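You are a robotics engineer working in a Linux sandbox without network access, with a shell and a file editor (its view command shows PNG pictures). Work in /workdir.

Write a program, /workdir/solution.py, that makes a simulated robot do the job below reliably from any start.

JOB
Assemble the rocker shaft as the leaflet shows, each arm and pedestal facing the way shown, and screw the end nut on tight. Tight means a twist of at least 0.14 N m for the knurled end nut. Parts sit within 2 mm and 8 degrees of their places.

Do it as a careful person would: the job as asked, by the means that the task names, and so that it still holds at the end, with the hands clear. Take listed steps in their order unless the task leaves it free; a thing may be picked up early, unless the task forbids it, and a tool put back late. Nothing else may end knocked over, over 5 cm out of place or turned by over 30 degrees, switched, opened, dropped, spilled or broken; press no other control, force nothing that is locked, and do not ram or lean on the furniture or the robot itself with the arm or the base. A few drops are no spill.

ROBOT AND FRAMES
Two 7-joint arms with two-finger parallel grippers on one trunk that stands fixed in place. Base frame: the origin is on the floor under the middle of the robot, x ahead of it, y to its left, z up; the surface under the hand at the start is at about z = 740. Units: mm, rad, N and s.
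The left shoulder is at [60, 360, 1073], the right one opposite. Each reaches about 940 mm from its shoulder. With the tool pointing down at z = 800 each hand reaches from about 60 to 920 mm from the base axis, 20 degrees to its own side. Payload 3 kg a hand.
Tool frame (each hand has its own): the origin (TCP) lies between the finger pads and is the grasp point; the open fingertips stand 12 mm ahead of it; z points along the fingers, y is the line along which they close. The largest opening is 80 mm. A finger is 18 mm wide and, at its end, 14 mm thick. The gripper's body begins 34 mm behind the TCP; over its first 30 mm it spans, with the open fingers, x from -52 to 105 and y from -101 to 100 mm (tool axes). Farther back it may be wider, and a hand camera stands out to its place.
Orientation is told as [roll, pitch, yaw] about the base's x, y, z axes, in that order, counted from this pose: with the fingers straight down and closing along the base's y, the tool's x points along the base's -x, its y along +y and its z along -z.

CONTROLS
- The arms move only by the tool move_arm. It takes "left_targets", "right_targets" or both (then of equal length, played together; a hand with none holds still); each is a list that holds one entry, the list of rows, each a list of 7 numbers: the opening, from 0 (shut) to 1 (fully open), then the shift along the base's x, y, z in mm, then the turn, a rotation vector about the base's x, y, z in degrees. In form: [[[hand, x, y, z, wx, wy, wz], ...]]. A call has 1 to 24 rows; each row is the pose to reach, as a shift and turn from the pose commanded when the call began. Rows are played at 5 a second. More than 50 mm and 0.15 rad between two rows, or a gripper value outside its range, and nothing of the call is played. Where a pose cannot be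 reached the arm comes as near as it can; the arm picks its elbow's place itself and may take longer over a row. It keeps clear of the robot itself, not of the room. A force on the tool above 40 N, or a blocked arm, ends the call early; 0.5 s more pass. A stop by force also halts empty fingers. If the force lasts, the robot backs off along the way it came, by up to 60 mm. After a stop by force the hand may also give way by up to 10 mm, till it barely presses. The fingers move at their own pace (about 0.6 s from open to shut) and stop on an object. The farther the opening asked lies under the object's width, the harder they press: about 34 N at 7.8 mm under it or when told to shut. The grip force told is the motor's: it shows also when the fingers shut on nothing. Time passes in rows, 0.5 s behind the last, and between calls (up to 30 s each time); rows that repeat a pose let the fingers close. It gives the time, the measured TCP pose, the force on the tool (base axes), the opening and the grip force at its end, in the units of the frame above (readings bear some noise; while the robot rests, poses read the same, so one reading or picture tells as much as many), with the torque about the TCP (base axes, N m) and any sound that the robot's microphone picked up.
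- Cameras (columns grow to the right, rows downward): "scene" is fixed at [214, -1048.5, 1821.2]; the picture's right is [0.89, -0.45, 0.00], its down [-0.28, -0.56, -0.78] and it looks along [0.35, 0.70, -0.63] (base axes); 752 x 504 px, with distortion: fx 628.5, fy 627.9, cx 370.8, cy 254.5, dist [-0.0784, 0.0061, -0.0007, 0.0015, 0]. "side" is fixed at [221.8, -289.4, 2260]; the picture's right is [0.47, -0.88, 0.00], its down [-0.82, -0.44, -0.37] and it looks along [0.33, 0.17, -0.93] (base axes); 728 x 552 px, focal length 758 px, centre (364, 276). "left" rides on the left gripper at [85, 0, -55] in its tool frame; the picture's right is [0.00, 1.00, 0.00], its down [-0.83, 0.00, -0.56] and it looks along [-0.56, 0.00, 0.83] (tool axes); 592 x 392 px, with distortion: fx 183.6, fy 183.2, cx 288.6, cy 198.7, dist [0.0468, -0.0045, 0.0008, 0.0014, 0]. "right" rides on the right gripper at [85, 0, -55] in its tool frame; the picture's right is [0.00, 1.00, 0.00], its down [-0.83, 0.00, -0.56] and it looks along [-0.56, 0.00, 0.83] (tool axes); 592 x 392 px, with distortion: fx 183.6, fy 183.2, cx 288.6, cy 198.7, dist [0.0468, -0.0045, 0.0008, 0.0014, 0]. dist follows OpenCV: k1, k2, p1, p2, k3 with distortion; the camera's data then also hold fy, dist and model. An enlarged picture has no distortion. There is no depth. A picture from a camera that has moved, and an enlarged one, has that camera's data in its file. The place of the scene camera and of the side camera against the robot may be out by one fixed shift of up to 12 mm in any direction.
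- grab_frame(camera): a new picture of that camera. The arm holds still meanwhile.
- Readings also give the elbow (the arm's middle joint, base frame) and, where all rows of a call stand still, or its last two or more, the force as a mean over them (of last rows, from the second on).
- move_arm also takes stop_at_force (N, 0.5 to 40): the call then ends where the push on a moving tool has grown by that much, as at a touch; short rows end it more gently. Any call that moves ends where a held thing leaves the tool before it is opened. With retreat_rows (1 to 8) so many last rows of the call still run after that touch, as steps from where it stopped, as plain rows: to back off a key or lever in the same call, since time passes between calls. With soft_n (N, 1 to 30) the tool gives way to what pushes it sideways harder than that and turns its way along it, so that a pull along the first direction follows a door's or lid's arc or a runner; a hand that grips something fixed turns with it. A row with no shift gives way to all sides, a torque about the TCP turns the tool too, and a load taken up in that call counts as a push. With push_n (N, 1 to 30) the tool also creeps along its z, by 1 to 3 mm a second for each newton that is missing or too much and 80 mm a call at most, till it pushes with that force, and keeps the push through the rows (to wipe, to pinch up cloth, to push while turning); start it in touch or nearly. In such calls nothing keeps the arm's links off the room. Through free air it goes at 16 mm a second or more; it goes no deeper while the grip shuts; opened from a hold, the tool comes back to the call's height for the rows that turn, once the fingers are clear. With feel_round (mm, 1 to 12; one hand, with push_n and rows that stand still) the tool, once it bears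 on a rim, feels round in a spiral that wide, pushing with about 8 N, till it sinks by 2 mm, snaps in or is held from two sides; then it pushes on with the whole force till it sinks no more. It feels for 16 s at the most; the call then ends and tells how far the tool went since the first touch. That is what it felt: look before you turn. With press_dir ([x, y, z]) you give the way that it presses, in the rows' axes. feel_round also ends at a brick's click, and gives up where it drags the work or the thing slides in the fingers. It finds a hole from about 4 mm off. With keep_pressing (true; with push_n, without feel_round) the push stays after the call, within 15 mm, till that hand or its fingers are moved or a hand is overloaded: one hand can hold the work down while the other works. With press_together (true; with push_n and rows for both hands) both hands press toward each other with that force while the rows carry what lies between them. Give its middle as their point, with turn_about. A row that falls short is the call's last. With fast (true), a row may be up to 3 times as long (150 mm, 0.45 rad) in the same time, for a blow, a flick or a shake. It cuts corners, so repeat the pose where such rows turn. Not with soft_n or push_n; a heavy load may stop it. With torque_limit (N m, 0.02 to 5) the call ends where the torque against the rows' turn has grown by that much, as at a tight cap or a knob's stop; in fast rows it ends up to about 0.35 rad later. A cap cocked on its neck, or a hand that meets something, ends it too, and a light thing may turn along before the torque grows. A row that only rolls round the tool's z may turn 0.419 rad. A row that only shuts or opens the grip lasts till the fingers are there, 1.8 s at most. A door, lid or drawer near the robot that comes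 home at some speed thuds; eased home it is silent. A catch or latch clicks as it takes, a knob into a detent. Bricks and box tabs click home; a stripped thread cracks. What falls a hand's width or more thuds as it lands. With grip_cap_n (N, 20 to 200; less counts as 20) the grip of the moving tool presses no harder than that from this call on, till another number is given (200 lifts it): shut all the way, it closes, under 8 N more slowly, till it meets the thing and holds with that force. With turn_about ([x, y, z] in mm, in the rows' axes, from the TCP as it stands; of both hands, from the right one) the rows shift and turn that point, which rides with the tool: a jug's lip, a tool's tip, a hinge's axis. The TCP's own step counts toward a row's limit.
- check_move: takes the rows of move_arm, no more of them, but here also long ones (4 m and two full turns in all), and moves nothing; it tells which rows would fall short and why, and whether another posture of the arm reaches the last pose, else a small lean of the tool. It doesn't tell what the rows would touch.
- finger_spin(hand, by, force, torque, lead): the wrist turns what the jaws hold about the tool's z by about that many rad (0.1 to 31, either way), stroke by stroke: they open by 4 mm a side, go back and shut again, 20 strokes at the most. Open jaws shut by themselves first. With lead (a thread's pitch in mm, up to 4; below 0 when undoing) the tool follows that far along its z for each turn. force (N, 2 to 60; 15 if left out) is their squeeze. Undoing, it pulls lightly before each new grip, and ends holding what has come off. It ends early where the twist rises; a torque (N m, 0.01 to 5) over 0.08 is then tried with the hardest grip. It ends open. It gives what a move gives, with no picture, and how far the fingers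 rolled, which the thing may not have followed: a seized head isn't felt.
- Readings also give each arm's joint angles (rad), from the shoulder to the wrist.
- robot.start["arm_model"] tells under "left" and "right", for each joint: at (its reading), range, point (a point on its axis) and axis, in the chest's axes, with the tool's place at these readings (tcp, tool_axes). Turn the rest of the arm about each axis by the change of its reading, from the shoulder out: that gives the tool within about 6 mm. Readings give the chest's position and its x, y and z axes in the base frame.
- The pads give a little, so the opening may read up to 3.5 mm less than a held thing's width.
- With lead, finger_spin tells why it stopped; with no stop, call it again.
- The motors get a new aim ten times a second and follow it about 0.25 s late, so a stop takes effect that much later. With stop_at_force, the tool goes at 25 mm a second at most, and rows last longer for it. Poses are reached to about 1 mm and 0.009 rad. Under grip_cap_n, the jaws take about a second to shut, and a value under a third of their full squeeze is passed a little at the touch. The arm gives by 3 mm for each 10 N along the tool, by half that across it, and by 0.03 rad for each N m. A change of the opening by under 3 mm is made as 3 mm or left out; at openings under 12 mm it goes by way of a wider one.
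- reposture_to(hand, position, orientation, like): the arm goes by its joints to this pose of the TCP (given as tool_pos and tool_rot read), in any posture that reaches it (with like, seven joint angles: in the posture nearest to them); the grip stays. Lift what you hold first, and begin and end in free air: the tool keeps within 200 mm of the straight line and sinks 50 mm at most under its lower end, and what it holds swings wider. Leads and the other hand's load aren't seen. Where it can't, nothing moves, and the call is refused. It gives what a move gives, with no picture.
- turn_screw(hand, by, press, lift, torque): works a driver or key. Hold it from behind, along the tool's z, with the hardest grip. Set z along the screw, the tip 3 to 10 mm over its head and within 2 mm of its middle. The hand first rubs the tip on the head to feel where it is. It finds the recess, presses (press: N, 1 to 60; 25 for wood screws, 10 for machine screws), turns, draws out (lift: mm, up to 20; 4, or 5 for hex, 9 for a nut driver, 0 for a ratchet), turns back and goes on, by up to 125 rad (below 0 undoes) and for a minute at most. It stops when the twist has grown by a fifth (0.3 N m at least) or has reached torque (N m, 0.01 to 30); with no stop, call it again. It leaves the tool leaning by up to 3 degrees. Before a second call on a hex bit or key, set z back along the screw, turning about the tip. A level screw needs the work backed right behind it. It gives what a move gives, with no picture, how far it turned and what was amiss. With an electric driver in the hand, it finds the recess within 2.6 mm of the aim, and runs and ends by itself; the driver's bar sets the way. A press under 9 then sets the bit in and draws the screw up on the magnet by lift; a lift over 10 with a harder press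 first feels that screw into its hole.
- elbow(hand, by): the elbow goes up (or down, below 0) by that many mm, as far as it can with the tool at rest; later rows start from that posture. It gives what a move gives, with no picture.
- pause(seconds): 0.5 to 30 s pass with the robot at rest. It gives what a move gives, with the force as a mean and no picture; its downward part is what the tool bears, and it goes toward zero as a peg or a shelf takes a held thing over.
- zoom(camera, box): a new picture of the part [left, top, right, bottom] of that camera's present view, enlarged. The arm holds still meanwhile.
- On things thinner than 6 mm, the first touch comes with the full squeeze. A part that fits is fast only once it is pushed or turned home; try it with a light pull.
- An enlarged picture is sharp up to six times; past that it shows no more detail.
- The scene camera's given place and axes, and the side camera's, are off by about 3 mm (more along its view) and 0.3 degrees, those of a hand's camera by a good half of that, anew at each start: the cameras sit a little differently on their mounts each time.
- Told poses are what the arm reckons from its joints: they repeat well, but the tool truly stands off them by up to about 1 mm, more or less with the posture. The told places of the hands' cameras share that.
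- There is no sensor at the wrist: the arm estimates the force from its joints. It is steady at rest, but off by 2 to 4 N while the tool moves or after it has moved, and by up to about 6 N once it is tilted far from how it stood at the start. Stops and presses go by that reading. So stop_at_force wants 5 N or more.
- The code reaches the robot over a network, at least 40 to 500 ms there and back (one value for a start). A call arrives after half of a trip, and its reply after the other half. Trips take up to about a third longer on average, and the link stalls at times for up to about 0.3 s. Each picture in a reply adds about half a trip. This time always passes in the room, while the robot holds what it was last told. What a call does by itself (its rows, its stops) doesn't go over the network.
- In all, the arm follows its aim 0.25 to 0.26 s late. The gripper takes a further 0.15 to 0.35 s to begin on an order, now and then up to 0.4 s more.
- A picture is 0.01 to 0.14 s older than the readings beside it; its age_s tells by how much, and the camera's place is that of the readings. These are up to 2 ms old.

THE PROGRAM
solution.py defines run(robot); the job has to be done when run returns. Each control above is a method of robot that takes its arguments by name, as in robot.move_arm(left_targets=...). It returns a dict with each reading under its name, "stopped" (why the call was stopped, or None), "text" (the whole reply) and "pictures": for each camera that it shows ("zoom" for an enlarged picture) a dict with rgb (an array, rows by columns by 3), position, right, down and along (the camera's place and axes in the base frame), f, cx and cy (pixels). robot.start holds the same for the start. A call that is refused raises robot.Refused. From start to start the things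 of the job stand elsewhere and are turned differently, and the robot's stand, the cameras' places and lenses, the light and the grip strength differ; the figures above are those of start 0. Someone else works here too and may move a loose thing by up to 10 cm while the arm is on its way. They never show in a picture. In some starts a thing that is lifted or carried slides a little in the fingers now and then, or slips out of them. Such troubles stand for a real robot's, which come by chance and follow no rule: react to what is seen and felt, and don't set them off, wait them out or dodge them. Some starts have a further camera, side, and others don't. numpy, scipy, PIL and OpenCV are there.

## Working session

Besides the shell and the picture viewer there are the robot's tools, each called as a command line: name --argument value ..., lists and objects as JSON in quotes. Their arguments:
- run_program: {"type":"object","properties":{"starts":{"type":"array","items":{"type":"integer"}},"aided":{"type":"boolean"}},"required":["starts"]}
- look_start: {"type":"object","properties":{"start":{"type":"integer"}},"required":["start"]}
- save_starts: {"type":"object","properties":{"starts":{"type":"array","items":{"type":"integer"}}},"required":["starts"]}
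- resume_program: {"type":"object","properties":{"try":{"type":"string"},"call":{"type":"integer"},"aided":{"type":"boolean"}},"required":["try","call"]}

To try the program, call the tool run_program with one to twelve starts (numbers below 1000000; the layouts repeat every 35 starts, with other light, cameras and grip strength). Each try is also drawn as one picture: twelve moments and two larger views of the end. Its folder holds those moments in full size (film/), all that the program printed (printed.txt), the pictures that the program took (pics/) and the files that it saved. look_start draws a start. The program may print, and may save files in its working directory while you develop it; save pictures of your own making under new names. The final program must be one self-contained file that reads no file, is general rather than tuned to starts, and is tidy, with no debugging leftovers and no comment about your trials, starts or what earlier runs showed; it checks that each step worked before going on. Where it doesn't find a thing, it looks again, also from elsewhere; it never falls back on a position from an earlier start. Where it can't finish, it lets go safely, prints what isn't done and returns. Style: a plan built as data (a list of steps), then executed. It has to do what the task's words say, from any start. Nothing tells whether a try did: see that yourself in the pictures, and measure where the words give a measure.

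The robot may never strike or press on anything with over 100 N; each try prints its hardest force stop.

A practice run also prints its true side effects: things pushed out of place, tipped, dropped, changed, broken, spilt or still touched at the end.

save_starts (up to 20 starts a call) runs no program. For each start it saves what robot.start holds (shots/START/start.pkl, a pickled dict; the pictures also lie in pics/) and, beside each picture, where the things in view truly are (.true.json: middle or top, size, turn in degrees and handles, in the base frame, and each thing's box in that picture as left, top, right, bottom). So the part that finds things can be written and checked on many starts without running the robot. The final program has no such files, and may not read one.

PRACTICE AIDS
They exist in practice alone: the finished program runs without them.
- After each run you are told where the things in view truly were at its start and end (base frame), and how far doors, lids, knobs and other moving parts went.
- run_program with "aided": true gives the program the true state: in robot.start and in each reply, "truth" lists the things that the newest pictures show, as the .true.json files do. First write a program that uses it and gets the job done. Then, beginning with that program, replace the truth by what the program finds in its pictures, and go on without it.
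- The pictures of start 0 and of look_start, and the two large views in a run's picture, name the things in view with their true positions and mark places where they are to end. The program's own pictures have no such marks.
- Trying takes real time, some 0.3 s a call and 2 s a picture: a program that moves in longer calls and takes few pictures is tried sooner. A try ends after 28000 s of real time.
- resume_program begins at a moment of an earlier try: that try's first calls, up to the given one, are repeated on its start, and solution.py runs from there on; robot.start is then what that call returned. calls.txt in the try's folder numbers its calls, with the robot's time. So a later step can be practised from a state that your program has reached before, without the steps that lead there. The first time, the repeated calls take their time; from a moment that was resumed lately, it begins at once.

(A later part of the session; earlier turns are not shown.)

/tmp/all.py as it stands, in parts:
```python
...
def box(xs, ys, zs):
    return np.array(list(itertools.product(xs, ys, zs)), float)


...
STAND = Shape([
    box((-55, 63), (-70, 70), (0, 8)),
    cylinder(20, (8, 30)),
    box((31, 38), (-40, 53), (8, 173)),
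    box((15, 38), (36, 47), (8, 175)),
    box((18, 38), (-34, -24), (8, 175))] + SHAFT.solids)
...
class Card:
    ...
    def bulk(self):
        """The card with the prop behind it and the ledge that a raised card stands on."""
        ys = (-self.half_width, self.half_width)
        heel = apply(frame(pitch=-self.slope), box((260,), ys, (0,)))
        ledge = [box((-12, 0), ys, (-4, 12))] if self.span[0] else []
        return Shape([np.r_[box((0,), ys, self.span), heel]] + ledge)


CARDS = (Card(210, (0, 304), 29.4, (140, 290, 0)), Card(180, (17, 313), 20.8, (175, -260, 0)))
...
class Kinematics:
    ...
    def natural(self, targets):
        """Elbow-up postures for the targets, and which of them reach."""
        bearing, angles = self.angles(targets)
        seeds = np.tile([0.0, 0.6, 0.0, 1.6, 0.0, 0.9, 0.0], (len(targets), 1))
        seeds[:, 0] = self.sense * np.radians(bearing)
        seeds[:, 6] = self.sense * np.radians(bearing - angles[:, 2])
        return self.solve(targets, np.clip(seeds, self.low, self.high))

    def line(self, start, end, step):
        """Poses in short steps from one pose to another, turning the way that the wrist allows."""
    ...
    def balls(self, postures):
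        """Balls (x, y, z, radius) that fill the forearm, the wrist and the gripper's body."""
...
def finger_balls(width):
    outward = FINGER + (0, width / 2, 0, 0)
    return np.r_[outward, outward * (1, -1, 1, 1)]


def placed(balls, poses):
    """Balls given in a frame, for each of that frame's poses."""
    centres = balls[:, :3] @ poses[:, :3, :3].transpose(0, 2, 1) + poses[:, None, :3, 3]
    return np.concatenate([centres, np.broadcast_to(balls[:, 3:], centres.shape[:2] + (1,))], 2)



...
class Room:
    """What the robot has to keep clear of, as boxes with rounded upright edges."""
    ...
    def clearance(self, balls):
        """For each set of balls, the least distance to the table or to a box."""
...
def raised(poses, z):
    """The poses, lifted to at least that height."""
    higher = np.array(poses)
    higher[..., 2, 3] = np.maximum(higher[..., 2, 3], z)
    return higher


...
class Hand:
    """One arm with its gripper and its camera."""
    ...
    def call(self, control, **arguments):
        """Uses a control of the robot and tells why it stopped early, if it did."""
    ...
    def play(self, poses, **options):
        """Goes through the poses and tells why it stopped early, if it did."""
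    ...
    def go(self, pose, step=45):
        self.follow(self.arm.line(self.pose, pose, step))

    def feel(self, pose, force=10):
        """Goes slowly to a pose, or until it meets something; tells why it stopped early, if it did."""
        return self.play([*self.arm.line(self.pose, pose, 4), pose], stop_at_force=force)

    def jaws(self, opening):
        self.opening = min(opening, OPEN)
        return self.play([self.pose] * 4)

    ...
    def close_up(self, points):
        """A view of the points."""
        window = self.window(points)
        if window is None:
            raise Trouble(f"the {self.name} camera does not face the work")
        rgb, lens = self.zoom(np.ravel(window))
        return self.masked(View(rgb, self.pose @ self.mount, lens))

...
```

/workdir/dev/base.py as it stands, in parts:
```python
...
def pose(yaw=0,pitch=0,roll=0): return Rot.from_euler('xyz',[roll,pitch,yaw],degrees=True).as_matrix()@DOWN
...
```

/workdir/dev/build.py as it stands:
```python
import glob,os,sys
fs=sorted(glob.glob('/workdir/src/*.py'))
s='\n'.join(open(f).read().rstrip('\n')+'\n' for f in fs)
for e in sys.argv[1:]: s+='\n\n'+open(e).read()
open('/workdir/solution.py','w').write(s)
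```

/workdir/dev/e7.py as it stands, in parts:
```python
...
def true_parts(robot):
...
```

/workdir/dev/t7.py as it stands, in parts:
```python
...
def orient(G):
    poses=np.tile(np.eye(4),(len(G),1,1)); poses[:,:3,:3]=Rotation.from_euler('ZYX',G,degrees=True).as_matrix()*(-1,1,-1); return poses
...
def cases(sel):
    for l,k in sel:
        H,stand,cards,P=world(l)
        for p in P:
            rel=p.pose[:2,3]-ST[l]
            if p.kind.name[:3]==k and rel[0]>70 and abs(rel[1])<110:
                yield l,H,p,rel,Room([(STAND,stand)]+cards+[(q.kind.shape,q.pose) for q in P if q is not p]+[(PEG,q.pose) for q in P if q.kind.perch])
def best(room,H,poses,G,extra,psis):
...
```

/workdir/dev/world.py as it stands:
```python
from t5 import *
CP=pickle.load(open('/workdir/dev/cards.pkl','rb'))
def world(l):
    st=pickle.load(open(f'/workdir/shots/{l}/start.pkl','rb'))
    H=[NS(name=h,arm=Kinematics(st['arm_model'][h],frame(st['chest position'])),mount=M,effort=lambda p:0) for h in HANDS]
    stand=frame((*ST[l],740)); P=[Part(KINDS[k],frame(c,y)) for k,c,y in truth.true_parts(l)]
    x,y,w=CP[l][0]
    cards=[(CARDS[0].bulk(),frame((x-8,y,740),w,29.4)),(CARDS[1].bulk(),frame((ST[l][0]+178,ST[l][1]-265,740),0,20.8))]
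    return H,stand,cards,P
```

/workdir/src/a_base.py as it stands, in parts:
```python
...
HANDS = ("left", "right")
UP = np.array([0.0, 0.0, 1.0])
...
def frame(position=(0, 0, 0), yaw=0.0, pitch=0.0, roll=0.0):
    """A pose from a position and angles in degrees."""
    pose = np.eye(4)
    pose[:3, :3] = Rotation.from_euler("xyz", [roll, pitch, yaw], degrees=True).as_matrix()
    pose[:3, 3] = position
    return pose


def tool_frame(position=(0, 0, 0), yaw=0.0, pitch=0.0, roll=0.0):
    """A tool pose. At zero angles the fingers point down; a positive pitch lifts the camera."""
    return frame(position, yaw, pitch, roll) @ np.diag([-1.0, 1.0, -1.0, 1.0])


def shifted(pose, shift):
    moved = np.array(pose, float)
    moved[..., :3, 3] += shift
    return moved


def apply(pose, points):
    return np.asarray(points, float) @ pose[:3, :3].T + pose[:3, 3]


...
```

run_program --starts '[34]' --aided true

```text
start 34: the program ran to its end; ended at 329 s after 343 calls; force stops 0; side effects: none; picture: runs/010_start34/film.png
truly, at the start (base frame, mm): shaft washer middle [806.0, -188.0, 756.0], turned -109.0 degrees; red rocker arm middle [600.0, 97.0, 749.0], turned -179.0 degrees; shaft pedestal middle [510.0, 309.0, 751.0], turned -72.0 degrees; blue rocker arm middle [485.0, 153.0, 749.0], turned 137.0 degrees; shaft washer middle [818.0, -125.0, 756.0], turned -98.0 degrees; spacer spring middle [577.0, -96.0, 752.0], turned -48.0 degrees; shaft washer middle [747.0, -176.0, 756.0], turned -101.0 degrees; blue rocker arm middle [655.0, 194.0, 749.0], turned 5.0 degrees; shaft pedestal middle [576.0, -15.0, 751.0], turned -179.0 degrees; red rocker arm middle [764.0, 205.0, 749.0], turned -54.0 degrees; shaft washer middle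 [760.0, -113.0, 756.0], turned -107.0 degrees; knurled end nut middle [651.0, -192.0, 749.0], turned -56.0 degrees
truly, at the end (base frame, mm): shaft washer middle [806.0, -188.0, 756.0], turned -109.0 degrees; red rocker arm middle [625.0, 90.0, 749.0], turned 179.0 degrees; shaft pedestal middle [529.0, 311.0, 751.0], turned -67.0 degrees; blue rocker arm middle [485.0, 153.0, 749.0], turned 137.0 degrees; shaft washer middle [818.0, -125.0, 756.0], turned -98.0 degrees; spacer spring middle [550.0, -56.0, 751.0], turned -78.0 degrees; shaft washer middle [747.0, -176.0, 756.0], turned -101.0 degrees; blue rocker arm middle [655.0, 194.0, 749.0], turned 5.0 degrees; shaft pedestal middle [576.0, -15.0, 751.0], turned -179.0 degrees; red rocker arm middle [764.0, 205.0, 749.0], turned -54.0 degrees; shaft washer middle [760.0, -113.0, 756.0], turned -107.0 degrees; knurled end nut middle [675.0, -191.0, 749.0], turned -56.0 degrees
mount [array([ 82.8,   0.8, -53.3]), array([ 84.8,  -1.2, -56.4])]
pedestal 0 0 2 stop False z-0.4 [-0. -0.  0.] [-0. -1. -1.] None want (-25, 0) got [0. 0. 0.] turn 0 h 22
pedestal 15 35 8 stop True z5.7 [ 0. -0.  2.] [ 1. -0.  2.] None want (0, 25) got [-0. 19.  0.] turn -1 h 22
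pedestal 15 35 8 stop True z5.9 [ 0. -1.  1.] [1. 1. 1.] None want (0, -25) got [ -3. -18.   0.] turn 6 h 22
pedestal -10 10 5 stop True z3.4 [0. 1. 0.] [-1. -1.  2.] None want (25, 0) got [22.  0.  0.] turn 0 h 22
red arm 0 0 2 stop False z0.1 [ 1.  0. -2.] [ 0. -0. -3.] None want (-25, 0) got [0. 0. 0.] turn 0 h 18
red arm 15 35 8 stop True z6.1 [ 0. -2.  1.] [2. 1. 5.] None want (0, 25) got [ 1. 18.  0.] turn -2 h 18
red arm 15 35 8 stop True z6.1 [ 2. -0.  1.] [2. 2. 1.] None want (0, -25) got [  0. -24.   0.] turn 0 h 18
red arm -10 10 5 stop False z3.1 [-2. -0.  7.] [-4. -1.  6.] None want (25, 0) got [24. -1.  0.] turn 0 h 18
spring 0 0 2 stop False z0.3 [-1. -2. -1.] [ 0. -2. -2.] None want (-25, 0) got [0. 0. 0.] turn 0 h 24
spring 15 35 8 stop True z5.7 [0. 0. 2.] [-2.  0.  1.] None want (0, 25) got [ 7. -5.  0.] turn 18 h 24
spring 15 35 8 stop False z3.5 [-3. -1.  6.] [-3. -2.  2.] None want (0, -25) got [5. 2. 0.] turn 5 h 24
spring -10 10 5 stop False z3.0 [-2.  1.  6.] [-0.  1. -0.] None want (25, 0) got [19.  3. -4.] turn -52 h 31
end nut 0 0 2 stop False z0.1 [0. 1. 2.] [ 1.  4. -1.] None want (-25, 0) got [0. 0. 0.] turn 0 h 18
end nut 15 35 8 stop True z7.0 [ 1. -1.  3.] [-0. -3.  4.] None want (0, 25) got [ 0. 25.  0.] turn 0 h 18
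end nut 15 35 8 stop True z7.1 [-0. -0.  3.] [1. 2. 4.] None want (0, -25) got [  0. -24.   0.] turn -1 h 18
end nut -10 10 5 stop False z3.3 [-0.  0.  7.] [-2. -1.  6.] None want (25, 0) got [24.  0.  0.] turn 1 h 18
[-0.32 -0.56 -0.11  2.54 -0.06  1.16 -0.39] [-0.32 -0.56 -0.11  2.54 -0.06  1.16 -0.39] None
[-0.02 -0.6  -0.37  2.54 -0.22  1.18 -0.24] [-0.18 -0.57 -0.23  2.54 -0.13  1.17 -0.32] None
['stopped', 'text', '6.60 times; it has an f, cx and cy of its own', 'truth', 'pictures'] True [400.5, 520.2, 1099.2] [-0.003, 0.0, 0.0]
```

```bash
cd /workdir; cat > dev/t9.py <<'EOF'
from t7 import *
for l,H,p,rel,room in cases([(3,'spr'),(9,'spr'),(11,'spr'),(13,'spr')]):
    s=f'L{l} {rel.round()}'
    for roll in (0,8,14,20,26):
        G=np.array([(y,pi,r) for y in range(-180,180,8) for pi in range(-24,61,8) for r in {-roll,roll}],float)
        poses=orient(G); C=box((-9,9),(-32,32),(12,)); low=(C@poses[:,:3,:3].transpose(0,2,1))[...,2].min(1)
        poses[:,:2,3]=p.pose[:2,3]; poses[:,2,3]=np.maximum(760,743-low)
        c,w=best(room,H,poses,G,finger_balls(36),(0,)); s+=f' | {c:.0f} {w[:-3]}'
    print(s)
G=np.array([(y,pi,r) for y in range(-180,180,6) for pi in range(-30,71,8) for r in range(-54,55,9)],float)
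for l,H,p,rel,room in cases([(24,'ped'),(25,'ped')]):
  for spot in ((0,0),(-11,0),(0,11),(0,-11),(26,17),(26,-17),(22,0)):
    poses=orient(G); C=box((-9,9),(-54,54),(12,))
    off=C@poses[:,:3,:3].transpose(0,2,1); low=off[np.arange(len(G)),off[...,2].argmin(1)]
    X=apply(p.pose,(*spot,21)); poses[:,:3,3]=X-low
    print(l,spot,X[:2].round(),'%.0f %s'%best(room,H,poses,G,finger_balls(80),(0,)))
EOF
python3 dev/t9.py
```

```text
L3 [ 82. -50.] | -2 r [-116, 56, 0] | 1 r [-116, 40, -8] | 4 r [-124, 48, -14] | 5 r [-132, 56, -20] | 7 r [-132, 56, -26]
L9 [118.  -9.] | 6 r [-60, 16, 0] | 20 r [-52, 32, 8] | 19 r [-52, 40, 14] | 20 r [-172, -8, -20] | 20 r [-180, -8, -26]
L11 [165. -69.] | -2 r [-172, 24, 0] | -2 r [-164, 24, 8] | 1 r [-36, -24, 14] | 7 r [-52, -16, 20] | 10 r [108, 8, -26]
L13 [ 79. -50.] | 6 r [-180, -24, 0] | 8 r [-164, -24, -8] | 10 r [20, 16, 14] | 13 r [132, -8, 20] | 11 r [28, 16, 26]
24 (0, 0) [886.  30.] -8 r [174, 50, 0] s0
24 (-11, 0) [889.  20.] 2 r [174, 50, 0] s0
24 (0, 11) [875.  27.] 0 r [-180, 42, 0] s0
24 (0, -11) [896.  34.] -21 l [150, 50, -54] s0
24 (26, 17) [861.  49.] -10 r [-96, 66, 0] s0
24 (26, -17) [893.  61.] -23 l [108, 66, -54] s0
24 (22, 0) [878.  51.] -19 l [-6, -30, 9] s0
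25 (0, 0) [892. -36.] -2 r [-168, 42, 0] s0
25 (-11, 0) [896. -26.] -11 r [174, 42, -54] s0
25 (0, 11) [903. -40.] -6 r [-174, 42, 0] s0
25 (0, -11) [882. -33.] -3 r [-168, 42, -54] s0
25 (26, 17) [901. -66.] -1 r [-18, -30, 54] s0
25 (26, -17) [868. -56.] 17 r [-54, 26, 54] s0
25 (22, 0) [886. -57.] 3 r [6, -30, -9] s0
```

```bash
cd /workdir; sed -n '1,11p' dev/e7.py > dev/aid.py; cat > dev/e8.py <<'EOF'
def run(robot):
    H=[Hand(robot,n) for n in HANDS]; L,R=H
    PARK={'left':tool_frame((400,520,1100)),'right':tool_frame((400,-520,1100))}
    for h in H: h.go(PARK[h.name])
    stand=frame((670,-80,740)); fixed=Room([(STAND,stand)])
    rest=Room([(CARDS[0].bulk(),frame((800,200,740),-6,29.4)),(CARDS[1].bulk(),frame((848,-345,740),0,20.8))]+[(p.kind.shape,p.pose) for p,_ in true_parts(robot)])
    def per_ball(h,poses,q=None):
        if q is None: q,ok=h.arm.natural(poses)
        else: ok=True
        B=h.arm.balls(q); B[:,:12,3]-=8; B[:,12:,3]-=3
        c=fixed.clearance(B.reshape(-1,1,4)).reshape(len(poses),-1)
        return c,ok,np.minimum(rest.clearance(B),fixed.clearance(placed(finger_balls(80),poses)))
    rng=np.random.default_rng(0); h=R
    N=6000
    P=np.array([tool_frame((670+rng.uniform(60,200),-80+rng.uniform(-130,60),rng.uniform(790,830)),rng.uniform(-180,140),rng.uniform(-20,40),rng.uniform(-40,40)) for _ in range(N)])
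    c,ok,other=per_ball(h,P); n=c.shape[1]
    groups={'W':[0],'mid':[1],'bulge':[2],'thin':[3,4],'bridge':[11],'camera':[12+26+18+3+2],'barrel':list(range(n-5,n)),'body':list(range(38,56))}
    for g,idx in groups.items():
        o=np.delete(c,idx,1).min(1); m=c[:,idx].min(1)
        sc=np.where(ok&(other>12)&(m<-8)&(m>-22),o-m,-99)
        for i in np.argsort(-sc)[:3]:
            if sc[i]<0: continue
            T=P[i]; zs=np.arange(0,200,2.); up=np.array([shifted(T,z*UP) for z in zs]); cu,oku,_=per_ball(h,up)
            z0=zs[np.flatnonzero(cu.min(1)<12).max()]+6
            try:
                h.go(raised(h.pose,1060)); h.go(raised(T,1060))
                q,_=h.arm.natural(h.pose[None]); h.call('reposture_to',hand=h.name,position=h.pose[:3,3].tolist(),orientation=Rotation.from_matrix(h.pose[:3,:3]*(-1,1,-1)).as_euler('xyz').tolist(),like=q[0].tolist())
                e0=np.abs(h.joints-q[0]).max()
                h.go(shifted(T,z0*UP)); s=h.feel(T,8)
                q,_=h.arm.natural(h.pose[None]); cc=per_ball(h,h.pose[None],h.joints[None])[0][0]
                print(g,'stop' if s else 'free','model %.1f ball %d dz %.0f'%(cc.min(),cc.argmin(),h.pose[2,3]-T[2,3]),'F',h.force.round(0),'dq %.2f %.2f'%(e0,np.abs(h.joints-q[0]).max()))
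                h.go(raised(h.pose,1060))
            except Trouble as t: print(g,t); h.play(h.arm.line(h.pose,raised(h.pose,1060),30))
    for pitch,roll in ((0,20),(50,-20),(-16,26),(10,-26)):
        p,hh=[x for x in true_parts(robot) if x[0].kind.name=='spring'][0]
        T=tool_frame((0,0,0),0,pitch,roll); low=apply(T,box((-9,9),(-32,32),(12,)))[:,2].min()
        T=shifted(T,(*p.pose[:2,3],max(760,743-low))); h.opening=36
        h.go(raised(T,1000)); h.go(shifted(T,30*UP))
        p,hh=[x for x in true_parts(robot) if x[0].kind.name=='spring'][0]; T[:2,3]=p.pose[:2,3]; h.go(shifted(T,30*UP))
        s=h.feel(T); h.jaws(0); w=h.width; h.close_up(apply(h.pose,box((-25,25),(-25,25),(-10,30))))
        h.go(shifted(T,30*UP),10); U=tool_frame(T[:3,3]+30*UP,0,pitch); h.go(U); h.close_up(apply(h.pose,box((-25,25),(-25,25),(-10,30))))
        s2=h.feel(shifted(U,(0,0,760-U[2,3])),6); z=h.pose[2,3]; h.jaws(34); h.go(raised(h.pose,1000)); h.go(PARK['right'])
        q,hh=[x for x in true_parts(robot) if x[0].kind.name=='spring'][0]
        print('spring',pitch,roll,'z%.0f'%T[2,3],bool(s),w,bool(s2),z,(q.pose-p.pose)[:3,3].round(0),hh)
EOF
python3 dev/build.py dev/aid.py dev/e8.py
```

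```text
(no output)
```

run_program --starts '[28]' --aided true

```text
start 28: the program crashed; ended at 217 s after 128 calls; force stops 0; side effects: none; picture: runs/011_start28/film.png
truly, at the start (base frame, mm): shaft washer middle [703.0, -294.0, 756.0], turned -117.0 degrees; red rocker arm middle [632.0, 80.0, 749.0], turned -154.0 degrees; shaft pedestal middle [460.0, -49.0, 751.0], turned -131.0 degrees; blue rocker arm middle [466.0, 179.0, 749.0], turned 37.0 degrees; shaft washer middle [724.0, -234.0, 756.0], turned -106.0 degrees; spacer spring middle [509.0, -137.0, 752.0], turned 91.0 degrees; shaft washer middle [647.0, -275.0, 756.0], turned -109.0 degrees; blue rocker arm middle [620.0, 295.0, 749.0], turned 170.0 degrees; shaft pedestal middle [544.0, -76.0, 751.0], turned -104.0 degrees; red rocker arm middle [736.0, 228.0, 749.0], turned -126.0 degrees; shaft washer middle [668.0, -214.0, 756.0], turned -115.0 degrees; knurled end nut middle [441.0, -245.0, 749.0], turned 126.0 degrees; washer rack middle [685.0, -254.0, 749.0], turned -109.0 degrees
truly, at the end (base frame, mm): shaft washer middle [703.0, -294.0, 756.0], turned -117.0 degrees; red rocker arm middle [632.0, 80.0, 749.0], turned -154.0 degrees; shaft pedestal middle [460.0, -49.0, 751.0], turned -131.0 degrees; blue rocker arm middle [466.0, 179.0, 749.0], turned 37.0 degrees; shaft washer middle [724.0, -234.0, 756.0], turned -106.0 degrees; spacer spring middle [509.0, -137.0, 752.0], turned 98.0 degrees; shaft washer middle [647.0, -275.0, 756.0], turned -109.0 degrees; blue rocker arm middle [620.0, 295.0, 749.0], turned 170.0 degrees; shaft pedestal middle [544.0, -76.0, 751.0], turned -104.0 degrees; red rocker arm middle [736.0, 228.0, 749.0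], turned -126.0 degrees; shaft washer middle [668.0, -214.0, 756.0], turned -115.0 degrees; knurled end nut middle [441.0, -245.0, 749.0], turned 126.0 degrees; washer rack middle [685.0, -254.0, 749.0], turned -109.0 degrees
W free model -6.3 ball 0 dz 4 F [ 2.  1. -2.] dq 0.03 0.03
W move_arm was refused: row 1 steps farther than a row can; nothing moved
W move_arm was refused: row 1 steps farther than a row can; nothing moved
mid stop model -3.1 ball 63 dz 24 F [ 3.  1. -3.] dq 0.00 0.05
mid stop model -9.9 ball 1 dz 14 F [-1. -0.  1.] dq 0.05 0.13
mid move_arm was refused: row 1 steps farther than a row can; nothing moved
bulge stop model -2.8 ball 2 dz 21 F [ 2.  2. -3.] dq 0.01 0.04
bulge stop model -2.8 ball 2 dz 19 F [ 1.  0. -3.] dq 0.02 0.05
bulge stop model 9.7 ball 2 dz 38 F [-0. -1.  0.] dq 0.02 0.08
camera stop model -9.4 ball 61 dz 58 F [-1. -2.  1.] dq 0.06 0.17
camera stop model -8.3 ball 61 dz 45 F [-0. -2. -0.] dq 0.03 0.01
camera stop model -12.7 ball 61 dz 16 F [-2. -3.  2.] dq 0.03 0.01
barrel move_arm was refused: row 1 steps farther than a row can; nothing moved
barrel move_arm was refused: row 1 steps farther than a row can; nothing moved
barrel move_arm was refused: row 1 steps farther than a row can; nothing moved
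body stop model -2.6 ball 45 dz 38 F [ 0. -4.  2.] dq 0.01 1.61
body stop model -7.1 ball 48 dz 15 F [ 5.  1. -2.] dq 0.01 0.03
body move_arm was refused: row 1 steps farther than a row can; nothing moved
spring 0 20 z765 False 21.8 True 764.1 [0. 0. 0.] 24.0
Traceback (most recent call last):
  File "solution.py", line 920, in run
    h.go(raised(T,1000)); h.go(shifted(T,30*UP))
                          ~~~~^^^^^^^^^^^^^^^^^^
  File "solution.py", line 803, in go
    self.follow(self.arm.line(self.pose, pose, step))
    ~~~~~~~~~~~^^^^^^^^^^^^^^^^^^^^^^^^^^^^^^^^^^^^^^
  File "solution.py", line 800, in follow
    raise Trouble(f"the {self.name} arm fell short: {stopped or 'out of reach'}")
<run_path>.Trouble: the right arm fell short: stopped in row 5 (right hand): the arm was blocked (hand on something outside); the commanded pose is now the measured one
```

```bash
cd /workdir; ls runs/011*/pics | tail -30 | tr '\n' ' '
```

```text
006_right.json 006_right.png 128_scene.json 128_scene.png 129_left.json 129_left.png 130_right.json 130_right.png 133_scene.json 133_scene.png 134_left.json 134_left.png 135_right.json 135_right.png 139_zoom.json 139_zoom.png 142_zoom.json 142_zoom.png 148_scene.json 148_scene.png 149_left.json 149_left.png 150_right.json 150_right.png 151_scene.json 151_scene.png 152_left.json 152_left.png 153_right.json 153_right.png 
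```

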